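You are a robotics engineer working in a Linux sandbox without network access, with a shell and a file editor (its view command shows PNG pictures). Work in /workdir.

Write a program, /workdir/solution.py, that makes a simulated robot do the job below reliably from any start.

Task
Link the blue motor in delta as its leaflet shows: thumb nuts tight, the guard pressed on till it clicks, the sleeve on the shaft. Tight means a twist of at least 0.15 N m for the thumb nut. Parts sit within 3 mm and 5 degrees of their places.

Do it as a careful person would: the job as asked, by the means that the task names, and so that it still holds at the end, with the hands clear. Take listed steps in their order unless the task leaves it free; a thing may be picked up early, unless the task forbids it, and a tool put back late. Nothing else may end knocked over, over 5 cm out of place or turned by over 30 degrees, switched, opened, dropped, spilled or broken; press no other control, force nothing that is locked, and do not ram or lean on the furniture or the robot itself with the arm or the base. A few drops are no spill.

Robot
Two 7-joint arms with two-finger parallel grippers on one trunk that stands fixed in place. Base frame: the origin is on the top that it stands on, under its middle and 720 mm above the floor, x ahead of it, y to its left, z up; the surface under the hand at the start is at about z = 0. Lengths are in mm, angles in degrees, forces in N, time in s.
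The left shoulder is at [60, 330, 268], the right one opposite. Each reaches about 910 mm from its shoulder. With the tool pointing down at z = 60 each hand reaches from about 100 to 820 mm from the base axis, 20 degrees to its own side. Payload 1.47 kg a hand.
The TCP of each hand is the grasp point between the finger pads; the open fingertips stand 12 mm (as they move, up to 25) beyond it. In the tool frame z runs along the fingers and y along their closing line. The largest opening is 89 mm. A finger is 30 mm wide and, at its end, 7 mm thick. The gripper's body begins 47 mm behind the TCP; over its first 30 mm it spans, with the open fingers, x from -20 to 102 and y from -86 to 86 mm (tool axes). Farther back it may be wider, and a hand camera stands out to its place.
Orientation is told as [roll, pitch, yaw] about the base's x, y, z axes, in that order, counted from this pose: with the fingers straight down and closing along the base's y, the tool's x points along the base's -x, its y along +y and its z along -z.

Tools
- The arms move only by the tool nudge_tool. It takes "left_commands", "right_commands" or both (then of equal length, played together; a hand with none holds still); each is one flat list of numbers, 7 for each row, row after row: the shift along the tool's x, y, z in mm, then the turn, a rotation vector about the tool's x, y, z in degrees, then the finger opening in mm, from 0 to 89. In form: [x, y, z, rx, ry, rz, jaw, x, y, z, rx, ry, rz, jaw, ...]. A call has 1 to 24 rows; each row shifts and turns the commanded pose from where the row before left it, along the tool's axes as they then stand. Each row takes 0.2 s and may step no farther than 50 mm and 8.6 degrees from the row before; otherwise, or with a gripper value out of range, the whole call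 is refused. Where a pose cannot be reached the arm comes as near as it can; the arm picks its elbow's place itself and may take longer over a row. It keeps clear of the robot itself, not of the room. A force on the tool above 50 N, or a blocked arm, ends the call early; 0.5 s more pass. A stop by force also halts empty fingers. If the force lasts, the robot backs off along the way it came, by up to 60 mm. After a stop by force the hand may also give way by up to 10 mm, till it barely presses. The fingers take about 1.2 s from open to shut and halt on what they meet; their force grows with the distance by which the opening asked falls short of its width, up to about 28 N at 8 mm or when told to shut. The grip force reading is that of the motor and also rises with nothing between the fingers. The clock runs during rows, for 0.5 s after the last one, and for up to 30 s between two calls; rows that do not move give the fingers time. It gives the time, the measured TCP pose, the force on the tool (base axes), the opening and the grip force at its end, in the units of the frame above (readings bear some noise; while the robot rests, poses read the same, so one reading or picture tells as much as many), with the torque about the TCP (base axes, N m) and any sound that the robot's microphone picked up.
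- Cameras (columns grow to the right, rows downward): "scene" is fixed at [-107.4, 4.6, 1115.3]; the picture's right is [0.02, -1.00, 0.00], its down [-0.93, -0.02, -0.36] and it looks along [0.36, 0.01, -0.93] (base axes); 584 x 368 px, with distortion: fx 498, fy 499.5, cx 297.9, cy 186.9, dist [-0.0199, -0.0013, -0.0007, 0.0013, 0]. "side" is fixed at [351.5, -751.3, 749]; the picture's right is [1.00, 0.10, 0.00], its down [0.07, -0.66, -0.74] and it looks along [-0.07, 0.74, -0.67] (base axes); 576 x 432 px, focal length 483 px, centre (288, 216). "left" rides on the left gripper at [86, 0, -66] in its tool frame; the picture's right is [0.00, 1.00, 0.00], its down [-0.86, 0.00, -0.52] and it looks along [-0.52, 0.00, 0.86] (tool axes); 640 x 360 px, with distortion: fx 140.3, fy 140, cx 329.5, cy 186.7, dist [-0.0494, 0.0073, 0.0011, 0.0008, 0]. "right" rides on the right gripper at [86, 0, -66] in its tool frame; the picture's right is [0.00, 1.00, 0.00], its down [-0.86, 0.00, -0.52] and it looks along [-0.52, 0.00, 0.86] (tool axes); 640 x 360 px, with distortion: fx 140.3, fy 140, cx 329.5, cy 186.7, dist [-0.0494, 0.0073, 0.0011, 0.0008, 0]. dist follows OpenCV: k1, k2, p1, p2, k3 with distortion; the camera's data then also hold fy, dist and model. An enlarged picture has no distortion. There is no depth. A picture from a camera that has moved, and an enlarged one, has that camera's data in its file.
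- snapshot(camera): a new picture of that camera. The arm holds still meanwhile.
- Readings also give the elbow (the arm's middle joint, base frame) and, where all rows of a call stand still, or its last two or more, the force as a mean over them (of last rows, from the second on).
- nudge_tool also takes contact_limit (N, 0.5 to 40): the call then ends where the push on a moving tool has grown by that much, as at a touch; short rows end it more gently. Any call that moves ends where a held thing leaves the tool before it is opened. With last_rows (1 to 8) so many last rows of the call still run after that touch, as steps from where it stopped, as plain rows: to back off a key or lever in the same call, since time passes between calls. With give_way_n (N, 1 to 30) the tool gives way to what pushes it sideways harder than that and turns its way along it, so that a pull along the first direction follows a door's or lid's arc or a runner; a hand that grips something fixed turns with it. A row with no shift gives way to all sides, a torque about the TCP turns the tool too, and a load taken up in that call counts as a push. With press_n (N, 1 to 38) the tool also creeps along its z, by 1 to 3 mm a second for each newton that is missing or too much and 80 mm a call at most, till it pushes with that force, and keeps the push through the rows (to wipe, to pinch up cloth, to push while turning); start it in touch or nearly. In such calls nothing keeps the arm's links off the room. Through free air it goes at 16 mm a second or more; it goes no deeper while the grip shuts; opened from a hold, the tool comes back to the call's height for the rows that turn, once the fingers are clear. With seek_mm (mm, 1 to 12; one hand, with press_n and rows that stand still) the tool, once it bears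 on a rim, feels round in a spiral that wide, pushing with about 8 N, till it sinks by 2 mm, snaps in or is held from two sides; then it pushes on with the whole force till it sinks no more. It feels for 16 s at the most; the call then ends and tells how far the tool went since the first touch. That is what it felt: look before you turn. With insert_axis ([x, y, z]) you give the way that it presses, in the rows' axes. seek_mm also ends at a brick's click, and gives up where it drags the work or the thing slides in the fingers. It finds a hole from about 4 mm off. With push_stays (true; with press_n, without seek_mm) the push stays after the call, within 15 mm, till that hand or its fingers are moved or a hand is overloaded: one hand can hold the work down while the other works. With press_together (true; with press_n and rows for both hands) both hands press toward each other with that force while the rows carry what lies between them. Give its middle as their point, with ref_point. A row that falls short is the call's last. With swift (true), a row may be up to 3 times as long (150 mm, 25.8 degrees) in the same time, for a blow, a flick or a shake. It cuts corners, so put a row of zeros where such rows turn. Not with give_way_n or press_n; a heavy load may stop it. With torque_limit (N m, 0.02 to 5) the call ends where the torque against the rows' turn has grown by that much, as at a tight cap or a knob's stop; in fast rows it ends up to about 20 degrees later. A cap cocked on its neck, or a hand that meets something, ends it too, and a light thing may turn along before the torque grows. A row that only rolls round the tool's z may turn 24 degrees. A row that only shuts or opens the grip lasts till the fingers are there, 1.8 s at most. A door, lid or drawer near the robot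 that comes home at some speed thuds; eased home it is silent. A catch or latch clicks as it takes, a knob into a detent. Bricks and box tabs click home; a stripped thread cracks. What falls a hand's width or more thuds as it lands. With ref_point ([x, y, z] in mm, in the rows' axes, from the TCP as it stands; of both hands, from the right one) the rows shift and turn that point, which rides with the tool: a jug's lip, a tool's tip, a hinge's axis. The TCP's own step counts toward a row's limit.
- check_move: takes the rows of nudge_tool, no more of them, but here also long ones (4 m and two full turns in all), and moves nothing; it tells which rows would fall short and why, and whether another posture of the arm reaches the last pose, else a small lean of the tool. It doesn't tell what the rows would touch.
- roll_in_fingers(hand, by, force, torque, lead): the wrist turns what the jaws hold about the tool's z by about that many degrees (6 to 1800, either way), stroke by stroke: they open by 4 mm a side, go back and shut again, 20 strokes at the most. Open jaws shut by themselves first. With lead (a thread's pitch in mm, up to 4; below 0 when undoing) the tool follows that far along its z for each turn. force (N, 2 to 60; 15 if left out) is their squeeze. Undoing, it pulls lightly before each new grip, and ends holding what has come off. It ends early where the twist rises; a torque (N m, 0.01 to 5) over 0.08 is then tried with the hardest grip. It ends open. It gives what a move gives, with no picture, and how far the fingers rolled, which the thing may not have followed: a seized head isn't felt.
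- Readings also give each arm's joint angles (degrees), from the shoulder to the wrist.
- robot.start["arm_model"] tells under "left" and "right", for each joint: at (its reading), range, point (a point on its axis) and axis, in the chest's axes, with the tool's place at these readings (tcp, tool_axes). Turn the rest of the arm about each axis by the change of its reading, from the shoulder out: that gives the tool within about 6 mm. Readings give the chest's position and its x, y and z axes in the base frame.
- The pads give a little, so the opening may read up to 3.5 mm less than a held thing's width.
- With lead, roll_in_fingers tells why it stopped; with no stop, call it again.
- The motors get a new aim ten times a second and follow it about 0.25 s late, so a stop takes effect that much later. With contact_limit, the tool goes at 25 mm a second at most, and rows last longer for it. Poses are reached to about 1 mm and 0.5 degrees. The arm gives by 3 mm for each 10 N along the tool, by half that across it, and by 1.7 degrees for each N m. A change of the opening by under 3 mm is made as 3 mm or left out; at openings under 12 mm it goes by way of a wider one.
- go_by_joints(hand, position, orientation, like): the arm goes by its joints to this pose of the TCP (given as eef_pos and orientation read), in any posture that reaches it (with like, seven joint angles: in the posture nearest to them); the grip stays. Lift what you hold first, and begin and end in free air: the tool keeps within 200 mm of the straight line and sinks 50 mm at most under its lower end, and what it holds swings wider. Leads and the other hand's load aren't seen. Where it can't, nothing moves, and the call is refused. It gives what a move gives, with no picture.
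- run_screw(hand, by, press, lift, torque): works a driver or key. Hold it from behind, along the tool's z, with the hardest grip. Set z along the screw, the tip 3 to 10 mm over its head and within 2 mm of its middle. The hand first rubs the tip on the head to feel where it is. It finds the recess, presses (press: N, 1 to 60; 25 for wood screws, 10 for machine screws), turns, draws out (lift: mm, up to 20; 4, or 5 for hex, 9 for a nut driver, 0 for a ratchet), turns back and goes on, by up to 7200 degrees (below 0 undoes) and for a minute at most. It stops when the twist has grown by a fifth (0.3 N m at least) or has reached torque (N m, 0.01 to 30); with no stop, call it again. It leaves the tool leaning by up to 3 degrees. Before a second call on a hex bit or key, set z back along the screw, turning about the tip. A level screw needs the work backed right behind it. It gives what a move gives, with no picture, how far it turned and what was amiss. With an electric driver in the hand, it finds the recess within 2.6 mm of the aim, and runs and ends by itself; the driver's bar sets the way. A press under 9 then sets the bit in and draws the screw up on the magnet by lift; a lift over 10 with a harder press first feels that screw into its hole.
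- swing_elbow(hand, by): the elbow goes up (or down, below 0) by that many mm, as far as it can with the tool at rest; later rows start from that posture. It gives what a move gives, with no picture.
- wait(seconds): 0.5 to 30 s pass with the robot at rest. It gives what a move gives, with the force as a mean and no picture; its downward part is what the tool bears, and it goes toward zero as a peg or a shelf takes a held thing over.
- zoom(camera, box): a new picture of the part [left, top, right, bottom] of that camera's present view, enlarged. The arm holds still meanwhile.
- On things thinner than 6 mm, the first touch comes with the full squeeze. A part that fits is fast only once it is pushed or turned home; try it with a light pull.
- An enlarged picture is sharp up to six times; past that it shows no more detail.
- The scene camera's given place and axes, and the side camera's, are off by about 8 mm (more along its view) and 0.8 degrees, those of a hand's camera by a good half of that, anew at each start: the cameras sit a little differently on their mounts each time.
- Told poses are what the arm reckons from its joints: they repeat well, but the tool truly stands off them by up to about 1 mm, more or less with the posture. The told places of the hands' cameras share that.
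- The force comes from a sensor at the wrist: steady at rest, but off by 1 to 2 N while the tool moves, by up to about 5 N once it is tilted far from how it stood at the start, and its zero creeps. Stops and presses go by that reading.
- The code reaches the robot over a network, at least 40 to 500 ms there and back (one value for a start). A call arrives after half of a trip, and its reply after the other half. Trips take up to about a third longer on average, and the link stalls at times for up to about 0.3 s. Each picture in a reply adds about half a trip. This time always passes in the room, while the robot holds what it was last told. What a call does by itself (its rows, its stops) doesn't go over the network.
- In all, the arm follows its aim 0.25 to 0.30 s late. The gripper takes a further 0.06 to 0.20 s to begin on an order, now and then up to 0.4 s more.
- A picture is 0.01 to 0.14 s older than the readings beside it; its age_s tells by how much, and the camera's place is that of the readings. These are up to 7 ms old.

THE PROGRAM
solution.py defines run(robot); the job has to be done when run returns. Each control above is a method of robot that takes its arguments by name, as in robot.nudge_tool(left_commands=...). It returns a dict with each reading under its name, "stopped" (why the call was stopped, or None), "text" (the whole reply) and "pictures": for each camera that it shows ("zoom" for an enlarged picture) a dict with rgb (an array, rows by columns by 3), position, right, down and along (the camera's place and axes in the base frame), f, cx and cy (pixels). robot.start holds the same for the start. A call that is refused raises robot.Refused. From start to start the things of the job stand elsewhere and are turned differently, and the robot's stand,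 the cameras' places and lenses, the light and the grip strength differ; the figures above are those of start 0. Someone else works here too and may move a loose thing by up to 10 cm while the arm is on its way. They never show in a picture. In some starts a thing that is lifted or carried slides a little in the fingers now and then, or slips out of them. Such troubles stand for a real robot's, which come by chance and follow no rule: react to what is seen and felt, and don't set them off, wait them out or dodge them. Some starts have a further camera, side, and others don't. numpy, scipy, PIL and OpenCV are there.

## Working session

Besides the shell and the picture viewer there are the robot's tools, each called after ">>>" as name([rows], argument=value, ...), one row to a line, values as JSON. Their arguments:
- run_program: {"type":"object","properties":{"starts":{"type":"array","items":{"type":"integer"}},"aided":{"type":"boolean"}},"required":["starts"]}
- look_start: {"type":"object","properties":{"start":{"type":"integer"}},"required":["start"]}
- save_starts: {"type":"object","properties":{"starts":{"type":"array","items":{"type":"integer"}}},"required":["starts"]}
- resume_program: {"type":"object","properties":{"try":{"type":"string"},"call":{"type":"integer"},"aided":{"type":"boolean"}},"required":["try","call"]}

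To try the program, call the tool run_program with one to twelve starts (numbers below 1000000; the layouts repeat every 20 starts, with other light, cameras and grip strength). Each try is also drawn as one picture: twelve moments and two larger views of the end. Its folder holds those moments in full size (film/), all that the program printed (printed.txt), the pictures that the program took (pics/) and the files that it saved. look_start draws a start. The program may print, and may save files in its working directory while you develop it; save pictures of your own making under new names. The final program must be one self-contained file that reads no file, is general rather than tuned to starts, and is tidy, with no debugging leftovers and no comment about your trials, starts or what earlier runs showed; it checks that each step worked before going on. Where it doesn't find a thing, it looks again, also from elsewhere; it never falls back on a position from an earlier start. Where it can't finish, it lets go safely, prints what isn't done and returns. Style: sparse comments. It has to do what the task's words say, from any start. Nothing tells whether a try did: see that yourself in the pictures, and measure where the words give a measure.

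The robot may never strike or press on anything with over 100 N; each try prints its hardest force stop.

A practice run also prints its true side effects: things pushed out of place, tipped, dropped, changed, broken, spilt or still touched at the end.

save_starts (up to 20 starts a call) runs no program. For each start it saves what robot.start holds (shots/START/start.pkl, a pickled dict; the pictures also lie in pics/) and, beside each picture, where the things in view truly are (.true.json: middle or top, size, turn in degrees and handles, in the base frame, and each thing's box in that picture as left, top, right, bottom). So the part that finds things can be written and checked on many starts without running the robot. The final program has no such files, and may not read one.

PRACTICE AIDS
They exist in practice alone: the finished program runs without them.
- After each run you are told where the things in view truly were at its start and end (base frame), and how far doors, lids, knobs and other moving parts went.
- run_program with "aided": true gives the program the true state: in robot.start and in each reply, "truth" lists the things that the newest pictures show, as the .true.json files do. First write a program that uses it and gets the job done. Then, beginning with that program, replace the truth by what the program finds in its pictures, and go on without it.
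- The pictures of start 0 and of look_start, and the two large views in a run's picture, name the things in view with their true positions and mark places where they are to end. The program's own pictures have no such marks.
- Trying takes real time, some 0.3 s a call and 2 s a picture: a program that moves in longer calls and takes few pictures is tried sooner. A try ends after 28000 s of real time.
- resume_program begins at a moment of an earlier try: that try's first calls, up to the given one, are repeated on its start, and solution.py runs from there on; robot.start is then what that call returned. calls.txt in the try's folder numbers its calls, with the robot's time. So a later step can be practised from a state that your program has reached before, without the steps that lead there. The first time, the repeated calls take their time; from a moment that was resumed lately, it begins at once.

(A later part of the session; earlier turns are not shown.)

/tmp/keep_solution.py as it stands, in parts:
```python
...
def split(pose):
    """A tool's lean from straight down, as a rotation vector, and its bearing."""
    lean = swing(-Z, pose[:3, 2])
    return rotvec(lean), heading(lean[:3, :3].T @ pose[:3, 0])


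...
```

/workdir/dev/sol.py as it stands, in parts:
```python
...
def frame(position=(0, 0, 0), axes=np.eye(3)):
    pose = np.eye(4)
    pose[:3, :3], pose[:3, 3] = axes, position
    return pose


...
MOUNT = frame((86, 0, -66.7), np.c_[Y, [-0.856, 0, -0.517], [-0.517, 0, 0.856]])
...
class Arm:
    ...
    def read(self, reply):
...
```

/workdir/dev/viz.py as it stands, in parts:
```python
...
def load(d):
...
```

View /workdir/pics/check303.png

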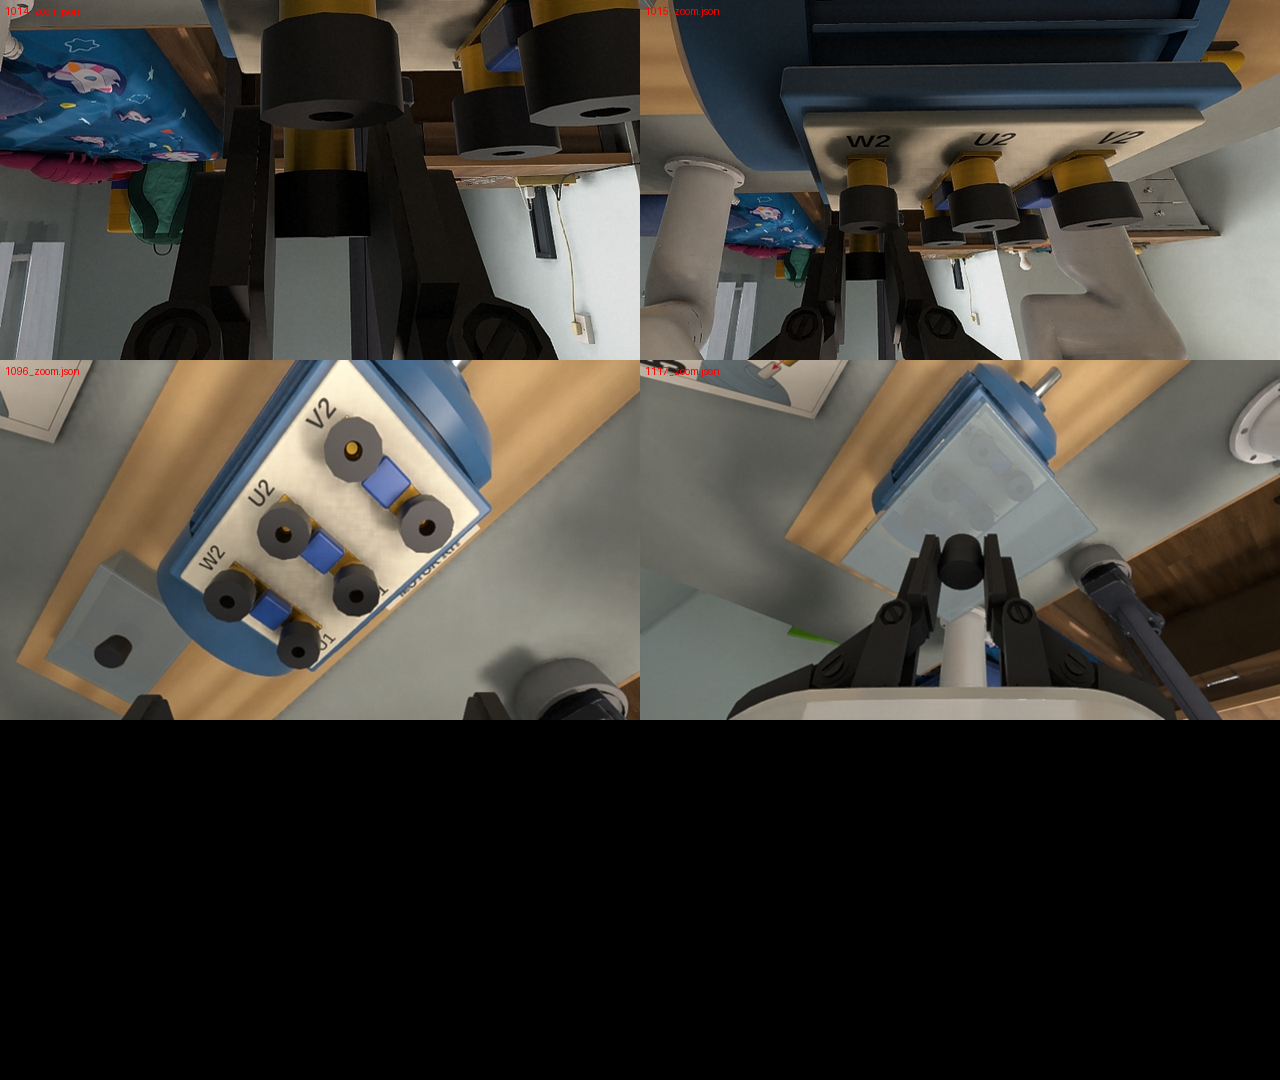

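>>> run_program(starts=[310,311,312,313,314,315,316,317,318,319], aided=false)

```text
start 310: the program ran to its end; ended at 1349 s after 1003 calls; force stops 0; side effects: none; picture: runs/035_start310/film.png
truly, at the start (base frame, mm): blue strap link middle [217.0, 231.0, 15.0], turned -73.0 degrees; blue strap link middle [142.0, 111.0, 15.0], turned 166.0 degrees; blue strap link middle [196.0, 285.0, 15.0], turned -90.0 degrees; shaft sleeve middle [196.0, -263.0, 21.0], turned 88.0 degrees; thumb nut middle [227.0, -158.0, 21.0], turned 113.0 degrees; thumb nut middle [226.0, -381.0, 12.0], turned -142.0 degrees; thumb nut middle [180.0, -149.0, 21.0], turned -179.0 degrees; thumb nut middle [350.0, 43.0, 21.0], turned -54.0 degrees; thumb nut middle [302.0, -314.0, 21.0], turned 88.0 degrees; thumb nut middle [408.0, -390.0, 10.0], turned 45.0 degrees; clear guard middle [317.0, 282.0, 39.0], turned -93.0 degrees; motor leaflet middle [527.0, -26.0, 133.0], turned -90.0 degrees; blue motor middle [253.0, 2.0, 89.0], turned -90.0 degrees; motor kit board middle [258.0, 0.0, 7.0], turned -90.0 degrees
truly, at the end (base frame, mm): blue strap link middle [253.0, -26.0, 160.0], turned -91.0 degrees; blue strap link middle [254.0, 54.0, 160.0], turned 90.0 degrees; blue strap link middle [253.0, 14.0, 160.0], turned -91.0 degrees; shaft sleeve middle [252.0, -105.0, 77.0], turned 0.0 degrees; thumb nut middle [273.0, 14.0, 168.0], turned 112.0 degrees; thumb nut middle [273.0, 54.0, 168.0], turned -76.0 degrees; thumb nut middle [233.0, -26.0, 168.0], turned -171.0 degrees; thumb nut middle [273.0, -26.0, 168.0], turned -62.0 degrees; thumb nut middle [233.0, 14.0, 168.0], turned 115.0 degrees; thumb nut middle [233.0, 54.0, 168.0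], turned -126.0 degrees; clear guard middle [253.0, 14.0, 179.0], turned -90.0 degrees
Done: the motor is linked in delta, with guard and sleeve on.

start 311: the program ran to its end; ended at 1175 s after 923 calls; force stops 0; side effects: none; picture: runs/035_start311/film.png
truly, at the start (base frame, mm): blue strap link middle [169.0, 73.0, 11.0], turned 27.0 degrees; blue strap link middle [256.0, 120.0, 15.0], turned 26.0 degrees; blue strap link middle [246.0, 235.0, 15.0], turned -90.0 degrees; shaft sleeve middle [246.0, -313.0, 21.0], turned 88.0 degrees; thumb nut middle [207.0, -77.0, 21.0], turned 77.0 degrees; thumb nut middle [275.0, -358.0, 21.0], turned 149.0 degrees; thumb nut middle [435.0, -313.0, 21.0], turned 91.0 degrees; thumb nut middle [383.0, -234.0, 21.0], turned -104.0 degrees; thumb nut middle [240.0, -220.0, 21.0], turned 113.0 degrees; thumb nut middle [181.0, -184.0, 21.0], turned 167.0 degrees; clear guard middle [387.0, 210.0, 39.0], turned -132.0 degrees; blue motor middle [303.0, -48.0, 89.0], turned -90.0 degrees; links middle [380.0, -222.0, 717.0], turned 0.0 degrees; spares board middle [372.0, -300.0, 705.0], turned -90.0 degrees; motor leaflet middle [579.0, -59.0, 133.0], turned -91.0 degrees; motor kit board middle [308.0, -50.0, 7.0], turned -90.0 degrees
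truly, at the end (base frame, mm): blue strap link middle [304.0, 4.0, 160.0], turned 90.0 degrees; blue strap link middle [303.0, -36.0, 160.0], turned -91.0 degrees; blue strap link middle [303.0, -76.0, 160.0], turned -90.0 degrees; shaft sleeve middle [302.0, -154.0, 77.0], turned 180.0 degrees; thumb nut middle [323.0, -76.0, 168.0], turned -2.0 degrees; thumb nut middle [283.0, 5.0, 168.0], turned 174.0 degrees; thumb nut middle [283.0, -75.0, 168.0], turned 156.0 degrees; thumb nut middle [323.0, 4.0, 168.0], turned -76.0 degrees; thumb nut middle [283.0, -35.0, 168.0], turned 101.0 degrees; thumb nut middle [323.0, -36.0, 168.0], turned 159.0 degrees; clear guard middle [303.0, -36.0, 179.0], turned -90.0 degrees
Done: the motor is linked in delta, with guard and sleeve on.

start 312: the program ran to its end; ended at 1232 s after 865 calls; force stops 0; side effects: none; picture: runs/035_start312/film.png
truly, at the start (base frame, mm): blue strap link middle [236.0, -26.0, 15.0], turned 14.0 degrees; blue strap link middle [256.0, 164.0, 15.0], turned -83.0 degrees; blue strap link middle [295.0, 354.0, 15.0], turned -138.0 degrees; shaft sleeve middle [296.0, -262.0, 21.0], turned 88.0 degrees; thumb nut middle [351.0, -188.0, 21.0], turned 31.0 degrees; thumb nut middle [451.0, -361.0, 21.0], turned 162.0 degrees; thumb nut middle [499.0, -288.0, 12.0], turned -145.0 degrees; thumb nut middle [465.0, -89.0, 21.0], turned -43.0 degrees; thumb nut middle [230.0, -122.0, 21.0], turned -24.0 degrees; thumb nut middle [411.0, -329.0, 21.0], turned 170.0 degrees; clear guard middle [476.0, 302.0, 39.0], turned -31.0 degrees; blue motor middle [353.0, 2.0, 89.0], turned -90.0 degrees; spares board middle [422.0, -250.0, 705.0], turned -90.0 degrees;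 links middle [430.0, -172.0, 717.0], turned 0.0 degrees; motor kit board middle [358.0, 0.0, 7.0], turned -90.0 degrees; motor leaflet middle [628.0, 0.0, 133.0], turned -90.0 degrees
truly, at the end (base frame, mm): blue strap link middle [353.0, 54.0, 160.0], turned -90.0 degrees; blue strap link middle [353.0, 13.0, 160.0], turned -90.0 degrees; blue strap link middle [353.0, -27.0, 160.0], turned -90.0 degrees; shaft sleeve middle [353.0, -105.0, 77.0], turned 0.0 degrees; thumb nut middle [373.0, 54.0, 168.0], turned 32.0 degrees; thumb nut middle [333.0, 14.0, 168.0], turned -149.0 degrees; thumb nut middle [373.0, -26.0, 168.0], turned -140.0 degrees; thumb nut middle [333.0, -26.0, 168.0], turned -61.0 degrees; thumb nut middle [373.0, 14.0, 168.0], turned -33.0 degrees; thumb nut middle [333.0, 54.0, 168.0], turned -178.0 degrees; clear guard middle [353.0, 14.0, 179.0], turned -90.0 degrees
Done: the motor is linked in delta, with guard and sleeve on.

start 313: the program ran to its end; ended at 1894 s after 1212 calls; force stops 0; side effects: none; picture: runs/035_start313/film.png
truly, at the start (base frame, mm): blue strap link middle [140.0, 215.0, 15.0], turned 4.0 degrees; blue strap link middle [196.0, 335.0, 15.0], turned -90.0 degrees; blue strap link middle [184.0, 407.0, 15.0], turned -166.0 degrees; shaft sleeve middle [196.0, -163.0, 21.0], turned 88.0 degrees; thumb nut middle [138.0, 52.0, 21.0], turned -101.0 degrees; thumb nut middle [226.0, -93.0, 21.0], turned 159.0 degrees; thumb nut middle [342.0, -254.0, 21.0], turned -138.0 degrees; thumb nut middle [360.0, 36.0, 21.0], turned 79.0 degrees; thumb nut middle [100.0, -69.0, 10.0], turned 96.0 degrees; thumb nut middle [386.0, -231.0, 21.0], turned -16.0 degrees; clear guard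 middle [322.0, 346.0, 39.0], turned 73.0 degrees; motor leaflet middle [513.0, 138.0, 133.0], turned -91.0 degrees; blue motor middle [253.0, 102.0, 89.0], turned -90.0 degrees; motor kit board middle [258.0, 100.0, 7.0], turned -90.0 degrees; links middle [330.0, -72.0, 717.0], turned 0.0 degrees; spares board middle [322.0, -150.0, 705.0], turned -90.0 degrees
truly, at the end (base frame, mm): blue strap link middle [254.0, 73.0, 160.0], turned 90.0 degrees; blue strap link middle [254.0, 154.0, 160.0], turned -90.0 degrees; blue strap link middle [254.0, 113.0, 160.0], turned 90.0 degrees; shaft sleeve middle [254.0, -5.0, 77.0], turned 179.0 degrees; thumb nut middle [274.0, 73.0, 168.0], turned -23.0 degrees; thumb nut middle [234.0, 113.0, 168.0], turned 147.0 degrees; thumb nut middle [274.0, 153.0, 168.0], turned -103.0 degrees; thumb nut middle [274.0, 113.0, 168.0], turned 45.0 degrees; thumb nut middle [234.0, 153.0, 168.0], turned 148.0 degrees; thumb nut middle [234.0, 73.0, 168.0], turned 35.0 degrees; clear guard middle [254.0, 113.0, 179.0], turned 90.0 degrees
Done: the motor is linked in delta, with guard and sleeve on.

start 314: the program ran to its end; ended at 1550 s after 1008 calls; force stops 0; side effects: none; picture: runs/035_start314/film.png
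truly, at the start (base frame, mm): blue strap link middle [361.0, -43.0, 15.0], turned 112.0 degrees; blue strap link middle [316.0, 173.0, 14.0], turned 1.0 degrees; blue strap link middle [303.0, 109.0, 15.0], turned -112.0 degrees; shaft sleeve middle [296.0, -463.0, 21.0], turned 87.0 degrees; thumb nut middle [333.0, -424.0, 21.0], turned 163.0 degrees; thumb nut middle [458.0, -490.0, 21.0], turned -13.0 degrees; thumb nut middle [255.0, -273.0, 21.0], turned -153.0 degrees; thumb nut middle [511.0, -152.0, 10.0], turned -73.0 degrees; thumb nut middle [256.0, -350.0, 21.0], turned 93.0 degrees; thumb nut middle [329.0, -568.0, 21.0], turned 98.0 degrees; clear guard middle [437.0, 122.0, 39.0], turned 138.0 degrees; spares board middle [422.0, -450.0, 705.0], turned -90.0 degrees; ferrules middle [430.0, -528.0, 717.0], turned 0.0 degrees; blue motor middle [353.0, -198.0, 89.0], turned -90.0 degrees; motor leaflet middle [624.0, -225.0, 133.0], turned -88.0 degrees; motor kit board middle [358.0, -200.0, 7.0], turned -90.0 degrees
truly, at the end (base frame, mm): blue strap link middle [356.0, -148.0, 160.0], turned -91.0 degrees; blue strap link middle [355.0, -188.0, 160.0], turned -91.0 degrees; blue strap link middle [355.0, -228.0, 160.0], turned -91.0 degrees; shaft sleeve middle [355.0, -306.0, 77.0], turned 0.0 degrees; thumb nut middle [375.0, -148.0, 168.0], turned -158.0 degrees; thumb nut middle [375.0, -228.0, 168.0], turned -15.0 degrees; thumb nut middle [335.0, -188.0, 168.0], turned 177.0 degrees; thumb nut middle [335.0, -148.0, 168.0], turned -125.0 degrees; thumb nut middle [335.0, -228.0, 168.0], turned 86.0 degrees; thumb nut middle [375.0, -188.0, 168.0], turned 94.0 degrees; clear guard middle [355.0, -188.0, 179.0], turned 90.0 degrees
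Done: the motor is linked in delta, with guard and sleeve on.

start 315: the program ran to its end; ended at 1400 s after 1029 calls; force stops 0; side effects: none; picture: runs/035_start315/film.png
truly, at the start (base frame, mm): blue strap link middle [233.0, 18.0, 15.0], turned 100.0 degrees; blue strap link middle [206.0, 128.0, 8.0], turned 17.0 degrees; blue strap link middle [261.0, 369.0, 15.0], turned -75.0 degrees; shaft sleeve middle [296.0, -263.0, 21.0], turned 86.0 degrees; thumb nut middle [518.0, -207.0, 10.0], turned 79.0 degrees; thumb nut middle [361.0, -223.0, 21.0], turned 141.0 degrees; thumb nut middle [435.0, -381.0, 12.0], turned 1.0 degrees; thumb nut middle [496.0, 61.0, 12.0], turned -96.0 degrees; thumb nut middle [182.0, -56.0, 12.0], turned -108.0 degrees; thumb nut middle [366.0, -267.0, 21.0], turned -172.0 degrees; clear guard middle [414.0, 291.0, 39.0], turned 72.0 degrees; blue motor middle [353.0, 2.0, 89.0], turned -90.0 degrees; motor kit board middle [358.0, 0.0, 7.0], turned -90.0 degrees; motor leaflet middle [628.0, -38.0, 133.0], turned -89.0 degrees
truly, at the end (base frame, mm): blue strap link middle [353.0, 14.0, 160.0], turned -90.0 degrees; blue strap link middle [353.0, 54.0, 160.0], turned -90.0 degrees; blue strap link middle [353.0, -26.0, 160.0], turned -91.0 degrees; shaft sleeve middle [352.0, -105.0, 77.0], turned 0.0 degrees; thumb nut middle [373.0, 54.0, 168.0], turned -31.0 degrees; thumb nut middle [333.0, 14.0, 168.0], turned 128.0 degrees; thumb nut middle [333.0, -26.0, 168.0], turned 88.0 degrees; thumb nut middle [373.0, -26.0, 168.0], turned -97.0 degrees; thumb nut middle [333.0, 54.0, 168.0], turned 57.0 degrees; thumb nut middle [373.0, 14.0, 168.0], turned -179.0 degrees; clear guard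 middle [353.0, 14.0, 179.0], turned 90.0 degrees
Done: the motor is linked in delta, with guard and sleeve on.

start 316: the program ran to its end; ended at 1488 s after 955 calls; force stops 0; side effects: none; picture: runs/035_start316/film.png
truly, at the start (base frame, mm): blue strap link middle [144.0, 81.0, 15.0], turned 17.0 degrees; blue strap link middle [200.0, 193.0, 15.0], turned -149.0 degrees; blue strap link middle [199.0, 272.0, 15.0], turned 101.0 degrees; shaft sleeve middle [196.0, -263.0, 21.0], turned 87.0 degrees; thumb nut middle [115.0, -89.0, 12.0], turned 145.0 degrees; thumb nut middle [306.0, -271.0, 21.0], turned 150.0 degrees; thumb nut middle [419.0, -358.0, 10.0], turned 81.0 degrees; thumb nut middle [356.0, 65.0, 21.0], turned 17.0 degrees; thumb nut middle [354.0, -233.0, 21.0], turned 162.0 degrees; thumb nut middle [182.0, -169.0, 21.0], turned -97.0 degrees; clear guard middle [364.0, 317.0, 39.0], turned 43.0 degrees; blue motor middle [253.0, 2.0, 89.0], turned -90.0 degrees; motor leaflet middle [516.0, -1.0, 133.0], turned -91.0 degrees; motor kit board middle [258.0, 0.0, 7.0], turned -90.0 degrees
truly, at the end (base frame, mm): blue strap link middle [253.0, 52.0, 160.0], turned 90.0 degrees; blue strap link middle [253.0, 12.0, 160.0], turned 89.0 degrees; blue strap link middle [252.0, -28.0, 160.0], turned 89.0 degrees; shaft sleeve middle [252.0, -106.0, 77.0], turned 0.0 degrees; thumb nut middle [233.0, -28.0, 168.0], turned 55.0 degrees; thumb nut middle [273.0, 52.0, 168.0], turned 140.0 degrees; thumb nut middle [233.0, 52.0, 168.0], turned -78.0 degrees; thumb nut middle [273.0, -28.0, 168.0], turned -17.0 degrees; thumb nut middle [233.0, 12.0, 168.0], turned 162.0 degrees; thumb nut middle [273.0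, 12.0, 168.0], turned -95.0 degrees; clear guard middle [253.0, 12.0, 179.0], turned -90.0 degrees
Done: the motor is linked in delta, with guard and sleeve on.

start 317: the program ran to its end; ended at 1352 s after 1071 calls; force stops 0; side effects: none; picture: runs/035_start317/film.png
truly, at the start (base frame, mm): blue strap link middle [113.0, -12.0, 10.0], turned 27.0 degrees; blue strap link middle [252.0, 261.0, 15.0], turned 39.0 degrees; blue strap link middle [196.0, 185.0, 15.0], turned -90.0 degrees; shaft sleeve middle [196.0, -363.0, 21.0], turned 87.0 degrees; thumb nut middle [129.0, -235.0, 21.0], turned 87.0 degrees; thumb nut middle [297.0, -373.0, 21.0], turned -69.0 degrees; thumb nut middle [246.0, -319.0, 21.0], turned -97.0 degrees; thumb nut middle [340.0, -286.0, 21.0], turned -99.0 degrees; thumb nut middle [132.0, -165.0, 21.0], turned 83.0 degrees; thumb nut middle [178.0, -262.0, 21.0], turned 20.0 degrees; clear guard middle [322.0, 150.0, 39.0], turned 101.0 degrees; blue motor middle [253.0, -98.0, 89.0], turned -90.0 degrees; motor leaflet middle [519.0, -192.0, 133.0], turned -94.0 degrees; spares board middle [322.0, -350.0, 705.0], turned -90.0 degrees; motor kit board middle [258.0, -100.0, 7.0], turned -90.0 degrees; links middle [330.0, -272.0, 717.0], turned 0.0 degrees
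truly, at the end (base frame, mm): blue strap link middle [254.0, -44.0, 160.0], turned 90.0 degrees; blue strap link middle [252.0, -125.0, 160.0], turned 89.0 degrees; blue strap link middle [254.0, -85.0, 160.0], turned -91.0 degrees; shaft sleeve middle [253.0, -203.0, 77.0], turned 0.0 degrees; thumb nut middle [273.0, -45.0, 168.0], turned 87.0 degrees; thumb nut middle [233.0, -125.0, 168.0], turned -64.0 degrees; thumb nut middle [273.0, -85.0, 168.0], turned -126.0 degrees; thumb nut middle [273.0, -125.0, 168.0], turned -114.0 degrees; thumb nut middle [233.0, -45.0, 168.0], turned 54.0 degrees; thumb nut middle [233.0, -85.0, 168.0], turned 13.0 degrees; clear guard middle [253.0, -85.0, 179.0], turned 90.0 degrees
Done: the motor is linked in delta, with guard and sleeve on.

start 318: the program ran to its end; ended at 1284 s after 939 calls; force stops 0; side effects: none; picture: runs/035_start318/film.png
truly, at the start (base frame, mm): blue strap link middle [220.0, 76.0, 13.0], turned -68.0 degrees; blue strap link middle [296.0, 235.0, 15.0], turned -90.0 degrees; blue strap link middle [296.0, 285.0, 15.0], turned -90.0 degrees; shaft sleeve middle [296.0, -263.0, 21.0], turned 85.0 degrees; thumb nut middle [237.0, -115.0, 21.0], turned -124.0 degrees; thumb nut middle [474.0, -261.0, 21.0], turned -173.0 degrees; thumb nut middle [322.0, -195.0, 21.0], turned -145.0 degrees; thumb nut middle [461.0, -71.0, 21.0], turned -47.0 degrees; thumb nut middle [416.0, -418.0, 12.0], turned -35.0 degrees; thumb nut middle [353.0, -300.0, 21.0], turned 24.0 degrees; clear guard middle [413.0, 266.0, 39.0], turned 47.0 degrees; blue motor middle [353.0, 2.0, 89.0], turned -90.0 degrees; motor kit board middle [358.0, 0.0, 7.0], turned -90.0 degrees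; motor leaflet middle [617.0, 3.0, 133.0], turned -87.0 degrees
truly, at the end (base frame, mm): blue strap link middle [353.0, 53.0, 160.0], turned -90.0 degrees; blue strap link middle [354.0, 13.0, 160.0], turned -90.0 degrees; blue strap link middle [353.0, -26.0, 160.0], turned -90.0 degrees; shaft sleeve middle [353.0, -105.0, 77.0], turned 0.0 degrees; thumb nut middle [373.0, -27.0, 168.0], turned -130.0 degrees; thumb nut middle [373.0, 13.0, 168.0], turned -157.0 degrees; thumb nut middle [333.0, 13.0, 168.0], turned -162.0 degrees; thumb nut middle [333.0, -27.0, 168.0], turned -20.0 degrees; thumb nut middle [333.0, 53.0, 168.0], turned -122.0 degrees; thumb nut middle [373.0, 53.0, 168.0], turned 31.0 degrees; clear guard middle [353.0, 13.0, 179.0], turned 90.0 degrees
Done: the motor is linked in delta, with guard and sleeve on.

start 319: the program ran to its end; ended at 1188 s after 857 calls; force stops 0; side effects: none; picture: runs/035_start319/film.png
truly, at the start (base frame, mm): blue strap link middle [183.0, -176.0, 15.0], turned -45.0 degrees; blue strap link middle [246.0, 185.0, 15.0], turned -90.0 degrees; blue strap link middle [246.0, 235.0, 15.0], turned -90.0 degrees; shaft sleeve middle [246.0, -313.0, 21.0], turned 88.0 degrees; thumb nut middle [355.0, -281.0, 21.0], turned 148.0 degrees; thumb nut middle [444.0, -431.0, 12.0], turned 18.0 degrees; thumb nut middle [206.0, -83.0, 21.0], turned -43.0 degrees; thumb nut middle [436.0, -66.0, 21.0], turned 65.0 degrees; thumb nut middle [291.0, -220.0, 21.0], turned 0.0 degrees; thumb nut middle [420.0, -364.0, 21.0], turned 177.0 degrees; clear guard middle [358.0, 276.0, 39.0], turned -65.0 degrees; blue motor middle [303.0, -48.0, 89.0], turned -90.0 degrees; motor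 leaflet middle [572.0, -167.0, 133.0], turned -90.0 degrees; motor kit board middle [308.0, -50.0, 7.0], turned -90.0 degrees
truly, at the end (base frame, mm): blue strap link middle [302.0, 5.0, 160.0], turned 90.0 degrees; blue strap link middle [303.0, -35.0, 160.0], turned -90.0 degrees; blue strap link middle [302.0, -75.0, 160.0], turned -90.0 degrees; shaft sleeve middle [303.0, -154.0, 77.0], turned -180.0 degrees; thumb nut middle [323.0, 5.0, 168.0], turned 146.0 degrees; thumb nut middle [323.0, -75.0, 168.0], turned 83.0 degrees; thumb nut middle [283.0, 5.0, 168.0], turned -104.0 degrees; thumb nut middle [283.0, -75.0, 168.0], turned 51.0 degrees; thumb nut middle [283.0, -35.0, 168.0], turned -13.0 degrees; thumb nut middle [323.0, -35.0, 168.0], turned -175.0 degrees; clear guard middle [303.0, -35.0, 179.0], turned -90.0 degrees
Done: the motor is linked in delta, with guard and sleeve on.
```

```bash
cd /workdir; cat > dev/count_drops.py <<'EOF'
import json,glob,os,sys,numpy as np
from PIL import Image
from sol import MOUNT, frame, inv, norm, View, apply
def drops(d):
    fs=sorted(glob.glob(d+'/pics/*_zoom.json'), key=lambda f:int(os.path.basename(f).split('_')[0]))
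    out=[]; H=Image.open(fs[0][:-5]+'.png').size[1]
    for f in fs:
        j=json.load(open(f)); cam=frame(j['position'],np.c_[j['right'],j['down'],j['along']]); tool=cam@inv(MOUNT)
        place=tool[:3,3]*(1,1,0)+(0,0,20); span=H*norm(place-cam[:3,3])/j['f']
        lookout=abs(tool[2,3]-285)<4 and abs(tool[0,0])<0.04 and tool[2,2]<-0.995
        if 375<span<425 and tool[2,3]>220 and not lookout: out.append((f,tool[:3,3].round(),round(span)))
    return out
if __name__=='__main__':
    for d in sorted(glob.glob('../runs/03[345]_start*')):
        log=d+'/log.txt'; logged=open(log).read().count('look_for_dropped WARN') if os.path.exists(log) else '-'
        r=drops(d); print(os.path.basename(d),'logged',logged,'found',len(r),[(os.path.basename(f)[:-10],t.tolist(),s) for f,t,s in r])
EOF
cd dev; python3 count_drops.py; cd ..; for d in runs/034_start* runs/035_start*; do cmp -s $d/solution.py solution.py || echo "differs $d"; done; md5sum solution.py
```

```text
033_start208 logged 0 found 4 [('018', [282.0, 15.0, 275.0], 422), ('027', [277.0, 67.0, 226.0], 388), ('130', [193.0, -2.0, 226.0], 388), ('138', [236.0, 28.0, 275.0], 421)]
033_start220 logged 0 found 4 [('018', [370.0, 69.0, 276.0], 420), ('026', [352.0, 117.0, 227.0], 386), ('122', [294.0, 56.0, 226.0], 388), ('130', [340.0, 80.0, 275.0], 422)]
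033_start221 logged 0 found 4 [('018', [383.0, 23.0, 275.0], 419), ('026', [367.0, 73.0, 226.0], 389), ('120', [293.0, 10.0, 227.0], 387), ('127', [341.0, 31.0, 276.0], 421)]
033_start222 logged 0 found 4 [('018', [379.0, -38.0, 275.0], 421), ('026', [368.0, 14.0, 227.0], 388), ('119', [293.0, -34.0, 227.0], 389), ('127', [343.0, -18.0, 276.0], 420)]
033_start223 logged 2 found 4 [('018', [376.0, 22.0, 274.0], 423), ('026', [360.0, 71.0, 226.0], 390), ('129', [293.0, 11.0, 227.0], 388), ('137', [340.0, 32.0, 275.0], 420)]
033_start224 logged 0 found 4 [('017', [282.0, 11.0, 276.0], 420), ('025', [277.0, 63.0, 227.0], 386), ('121', [193.0, -2.0, 225.0], 387), ('128', [236.0, 29.0, 275.0], 419)]
033_start225 logged 0 found 4 [('018', [274.0, -30.0, 276.0], 419), ('025', [272.0, 24.0, 226.0], 388), ('119', [193.0, -46.0, 227.0], 387), ('126', [238.0, -19.0, 275.0], 422)]
033_start226 logged 1 found 5 [('018', [280.0, -40.0, 276.0], 419), ('026', [277.0, 11.0, 226.0], 390), ('123', [194.0, -47.0, 226.0], 389), ('131', [238.0, -20.0, 275.0], 421), ('1047', [239.0, -11.0, 250.0], 412)]
033_start227 logged 1 found 5 [('018', [331.0, 125.0, 276.0], 421), ('026', [309.0, 172.0, 226.0], 390), ('117', [244.0, 98.0, 227.0], 389), ('124', [286.0, 129.0, 276.0], 423), ('300', [536.0, 444.0, 230.0], 421)]
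033_start229 logged 0 found 4 [('018', [280.0, -40.0, 276.0], 418), ('025', [279.0, 14.0, 227.0], 389), ('123', [193.0, -47.0, 227.0], 388), ('131', [238.0, -20.0, 275.0], 419)]
033_start231 logged 0 found 4 [('018', [330.0, -27.0, 274.0], 420), ('026', [323.0, 25.0, 226.0], 390), ('121', [245.0, -39.0, 226.0], 388), ('128', [292.0, -19.0, 274.0], 420)]
033_start232 logged 0 found 4 [('018', [380.0, 25.0, 276.0], 419), ('026', [365.0, 75.0, 226.0], 388), ('116', [292.0, 10.0, 227.0], 386), ('124', [340.0, 30.0, 276.0], 420)]
034_start300 logged - found 4 [('018', [373.0, 77.0, 275.0], 420), ('025', [352.0, 126.0, 226.0], 388), ('114', [294.0, 55.0, 227.0], 388), ('122', [340.0, 79.0, 275.0], 421)]
034_start301 logged - found 4 [('018', [381.0, 17.0, 275.0], 422), ('025', [365.0, 67.0, 227.0], 388), ('113', [293.0, 11.0, 226.0], 387), ('121', [341.0, 32.0, 275.0], 419)]
034_start302 logged - found 4 [('018', [373.0, -32.0, 275.0], 421), ('026', [362.0, 19.0, 226.0], 388), ('121', [293.0, -35.0, 226.0], 388), ('129', [342.0, -18.0, 275.0], 421)]
034_start303 logged - found 4 [('018', [382.0, 24.0, 274.0], 423), ('025', [367.0, 74.0, 227.0], 386), ('120', [293.0, 12.0, 226.0], 388), ('128', [341.0, 33.0, 275.0], 421)]
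034_start304 logged - found 4 [('018', [279.0, 13.0, 275.0], 422), ('026', [274.0, 64.0, 226.0], 388), ('121', [194.0, -2.0, 226.0], 388), ('128', [236.0, 27.0, 274.0], 423)]
034_start305 logged - found 4 [('018', [279.0, -30.0, 275.0], 421), ('026', [277.0, 21.0, 226.0], 388), ('126', [195.0, -47.0, 226.0], 387), ('134', [239.0, -21.0, 274.0], 420)]
034_start306 logged - found 4 [('018', [282.0, -30.0, 275.0], 421), ('026', [280.0, 20.0, 227.0], 388), ('115', [193.0, -47.0, 227.0], 388), ('123', [237.0, -20.0, 275.0], 421)]
034_start307 logged - found 4 [('018', [333.0, 123.0, 276.0], 420), ('025', [313.0, 170.0, 227.0], 386), ('116', [244.0, 98.0, 228.0], 389), ('124', [287.0, 129.0, 276.0], 425)]
034_start308 logged - found 4 [('018', [272.0, 15.0, 275.0], 422), ('026', [268.0, 66.0, 227.0], 388), ('126', [195.0, -0.0, 226.0], 390), ('133', [236.0, 28.0, 275.0], 421)]
034_start309 logged - found 4 [('017', [280.0, -33.0, 275.0], 421), ('025', [277.0, 17.0, 227.0], 388), ('121', [193.0, -47.0, 227.0], 389), ('129', [238.0, -20.0, 276.0], 422)]
035_start310 logged - found 4 [('017', [282.0, 13.0, 275.0], 422), ('025', [277.0, 64.0, 226.0], 388), ('115', [194.0, 1.0, 226.0], 388), ('122', [238.0, 30.0, 275.0], 421)]
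035_start311 logged - found 4 [('017', [327.0, -34.0, 275.0], 422), ('025', [321.0, 17.0, 227.0], 389), ('115', [242.0, -40.0, 228.0], 387), ('123', [290.0, -19.0, 276.0], 422)]
035_start312 logged - found 4 [('018', [377.0, 22.0, 275.0], 422), ('026', [362.0, 72.0, 226.0], 388), ('115', [293.0, 11.0, 226.0], 388), ('123', [341.0, 31.0, 275.0], 421)]
035_start313 logged - found 4 [('025', [269.0, 133.0, 276.0], 420), ('033', [254.0, 183.0, 227.0], 387), ('117', [196.0, 94.0, 226.0], 387), ('125', [235.0, 128.0, 273.0], 419)]
035_start314 logged - found 4 [('017', [375.0, -185.0, 276.0], 420), ('025', [372.0, -133.0, 227.0], 388), ('113', [299.0, -166.0, 227.0], 390), ('120', [351.0, -167.0, 276.0], 420)]
035_start315 logged - found 4 [('018', [374.0, 14.0, 273.0], 419), ('025', [358.0, 64.0, 225.0], 386), ('117', [294.0, 12.0, 227.0], 387), ('124', [342.0, 32.0, 276.0], 422)]
035_start316 logged - found 4 [('018', [276.0, 13.0, 276.0], 420), ('026', [271.0, 64.0, 227.0], 388), ('120', [194.0, -0.0, 227.0], 389), ('128', [237.0, 29.0, 277.0], 423)]
035_start317 logged - found 4 [('018', [273.0, -89.0, 276.0], 420), ('026', [274.0, -36.0, 227.0], 388), ('116', [193.0, -92.0, 227.0], 389), ('124', [240.0, -70.0, 275.0], 421)]
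035_start318 logged - found 4 [('018', [362.0, 20.0, 276.0], 420), ('025', [348.0, 71.0, 226.0], 390), ('119', [292.0, 11.0, 226.0], 390), ('126', [340.0, 33.0, 275.0], 420)]
035_start319 logged - found 4 [('018', [328.0, -37.0, 275.0], 420), ('026', [320.0, 15.0, 226.0], 389), ('112', [243.0, -40.0, 226.0], 387), ('120', [291.0, -19.0, 275.0], 419)]
38f958860b08d6e41d488d5b34eb6d00  solution.py
```

```bash
cd /workdir/dev; cat > count_drops.py <<'EOF'
import json,glob,os,numpy as np
from PIL import Image
from sol import MOUNT, frame, inv, norm
def table(d):
    fs=sorted(glob.glob(d+'/pics/*_zoom.json'), key=lambda f:int(os.path.basename(f).split('_')[0]))
    calls=[l.split() for l in open(d+'/calls.txt') if l.strip()]
    names=[c[3] for c in calls]; zs=[i for i,n in enumerate(names) if n=='zoom']
    assert len(zs)==len(fs),(d,len(zs),len(fs))
    H=Image.open(fs[0][:-5]+'.png').size[1]
    for f,i in zip(fs,zs):
        j=json.load(open(f)); cam=frame(j['position'],np.c_[j['right'],j['down'],j['along']]); tool=cam@inv(MOUNT)
        place=tool[:3,3]*(1,1,0)+(0,0,20)
        yield dict(f=f,call=i+1,t=calls[i][1],tool=tool,span=H*norm(place-cam[:3,3])/j['f'],before=names[max(0,i-3):i])
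def drops(d):
    # a wide look straight after a lift that no reach check led up to
    return [r for r in table(d) if r['span']>340 and r['tool'][2,3]>222 and r['before'][-1]=='nudge_tool' and r['call']>140
            and not (abs(r['tool'][2,3]-285)<4 and abs(r['tool'][0,0])<0.04) and r['before'][-2]!='check_move']
if __name__=='__main__':
    for d in sorted(glob.glob('../runs/0[23][3459]_start*')):
        if not any(k in d for k in ('029_','033_','034_','035_')): continue
        log=d+'/log.txt'; logged=open(log).read().count('look_for_dropped WARN') if os.path.exists(log) else '-'
        r=drops(d); print(os.path.basename(d),'logged',logged,'found',len(r),[(x['call'],x['tool'][:3,3].round().tolist(),round(x['span']),'/'.join(n[0] for n in x['before'])) for x in r])
EOF
python3 count_drops.py
```

```text
029_start202 logged 0 found 0 []
029_start203 logged 0 found 0 []
029_start206 logged 0 found 0 []
029_start207 logged 0 found 0 []
029_start208 logged 0 found 0 []
029_start209 logged 0 found 0 []
029_start210 logged 1 found 1 [(711, [435.0, -342.0, 230.0], 455, 'n/g/n')]
029_start213 logged 0 found 0 []
029_start214 logged 0 found 0 []
029_start215 logged 1 found 1 [(647, [421.0, -330.0, 230.0], 448, 'n/g/n')]
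029_start216 logged 0 found 0 []
029_start218 logged 0 found 0 []
033_start208 logged 0 found 0 []
033_start220 logged 0 found 0 []
033_start221 logged 0 found 0 []
033_start222 logged 0 found 0 []
033_start223 logged 2 found 2 [(521, [378.0, -212.0, 230.0], 429, 'n/n/n'), (916, [410.0, 235.0, 229.0], 451, 'n/n/n')]
033_start224 logged 0 found 0 []
033_start225 logged 0 found 0 []
033_start226 logged 1 found 1 [(971, [322.0, 111.0, 288.0], 428, 'n/g/n')]
033_start227 logged 1 found 1 [(261, [536.0, 444.0, 230.0], 421, 'n/n/n')]
033_start229 logged 0 found 0 []
033_start231 logged 0 found 0 []
033_start232 logged 0 found 0 []
034_start300 logged - found 1 [(242, [591.0, 388.0, 231.0], 430, 'c/n/n')]
034_start301 logged - found 0 []
034_start302 logged - found 3 [(838, [295.0, -321.0, 229.0], 436, 'n/n/n'), (879, [341.0, -338.0, 230.0], 434, 'n/g/n'), (907, [382.0, -338.0, 230.0], 434, 'n/g/n')]
034_start303 logged - found 0 []
034_start304 logged - found 0 []
034_start305 logged - found 1 [(1110, [362.0, 237.0, 230.0], 430, 'n/n/n')]
034_start306 logged - found 0 []
034_start307 logged - found 0 []
034_start308 logged - found 0 []
034_start309 logged - found 0 []
035_start310 logged - found 1 [(936, [279.0, -166.0, 230.0], 428, 'n/g/n')]
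035_start311 logged - found 1 [(204, [540.0, 289.0, 230.0], 442, 'n/n/n')]
035_start312 logged - found 0 []
035_start313 logged - found 0 []
035_start314 logged - found 0 []
035_start315 logged - found 0 []
035_start316 logged - found 0 []
035_start317 logged - found 0 []
035_start318 logged - found 0 []
035_start319 logged - found 0 []
```

```bash
cd /workdir/dev; python3 - <<'EOF'
from count_drops import *
from PIL import ImageDraw
rows=[]
for d in ['034_start300','034_start302','034_start305','035_start310','035_start311']:
    t=list(table('../runs/'+d))
    for r in drops('../runs/'+d):
        k=[x['call'] for x in t].index(r['call']); rows.append((d,[t[k-1],t[k],t[k+1]]))
W,H=400,225
im=Image.new('RGB',(W*3,H*len(rows)))
for y,(d,rs) in enumerate(rows):
    for x,r in enumerate(rs):
        i=Image.open(r['f'][:-5]+'.png').convert('RGB').resize((W,H)); ImageDraw.Draw(i).text((4,4),f"{d[-3:]} #{r['call']} {r['t']}s",fill=(255,0,0)); im.paste(i,(x*W,y*H))
im.save('../pics/drops_final.png')
EOF
```

```text
(no output)
```

View /workdir/pics/drops_final.png

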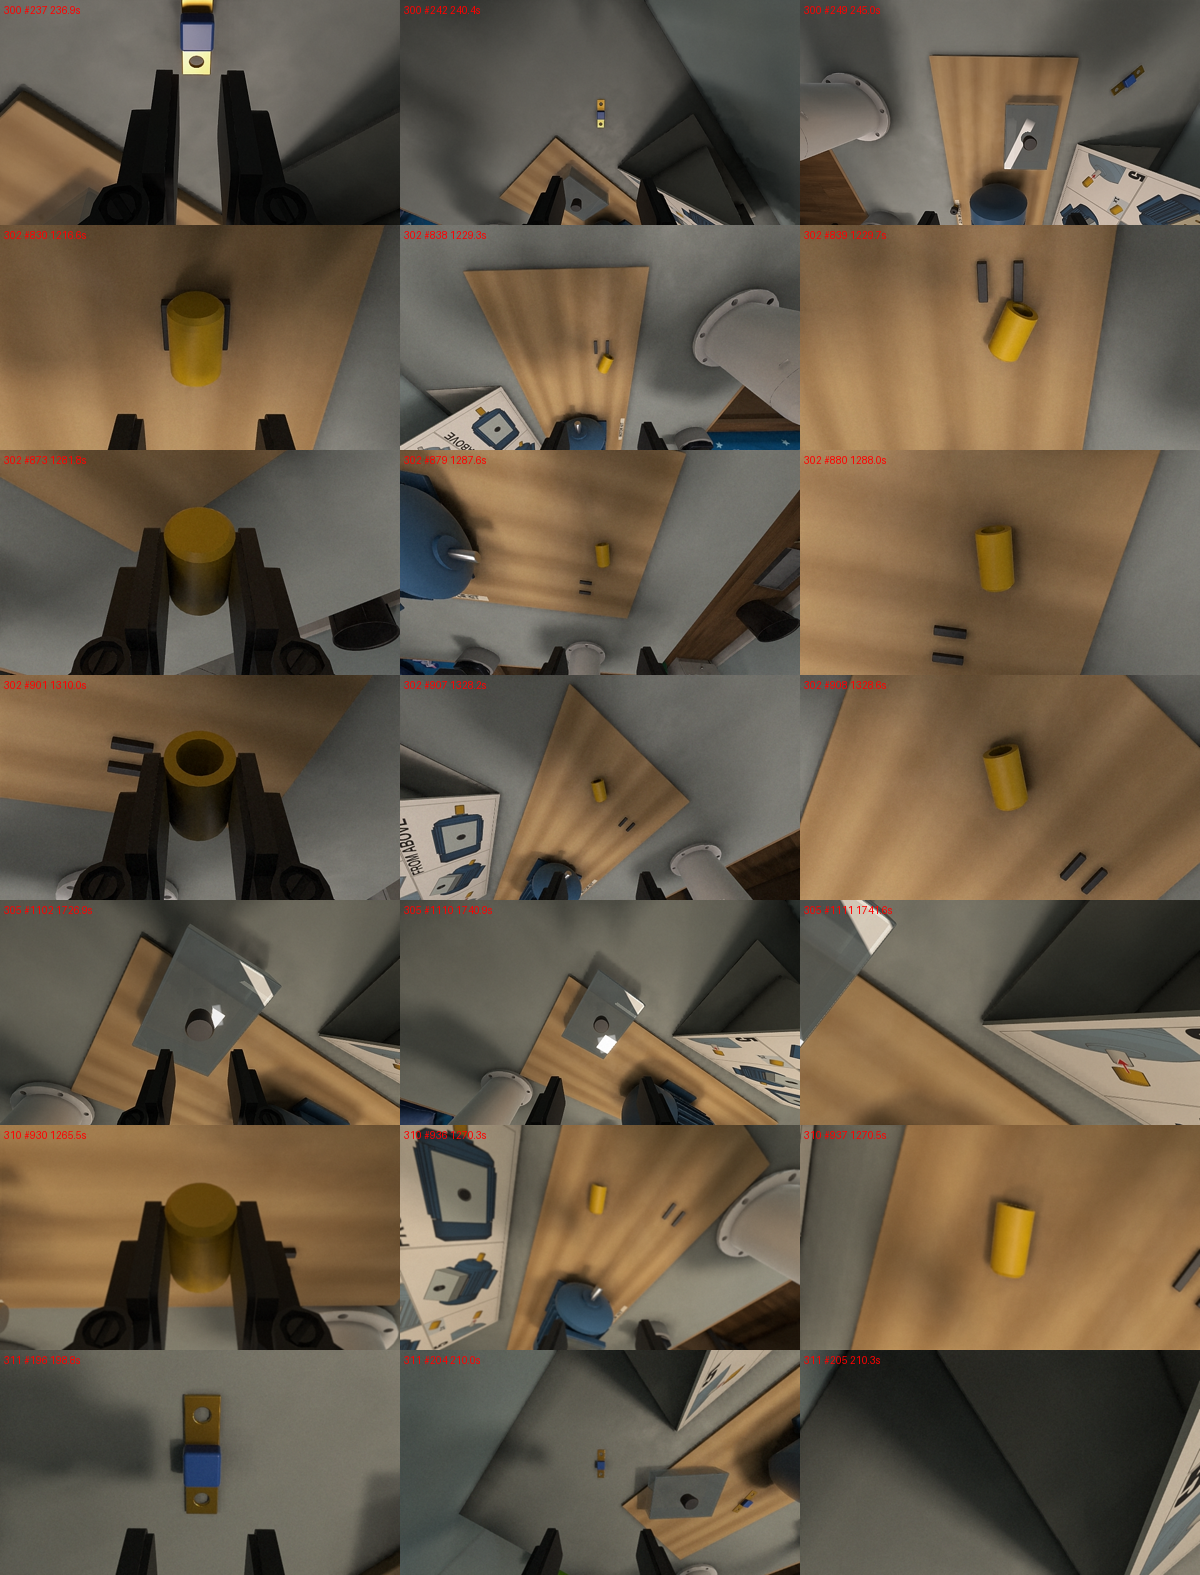

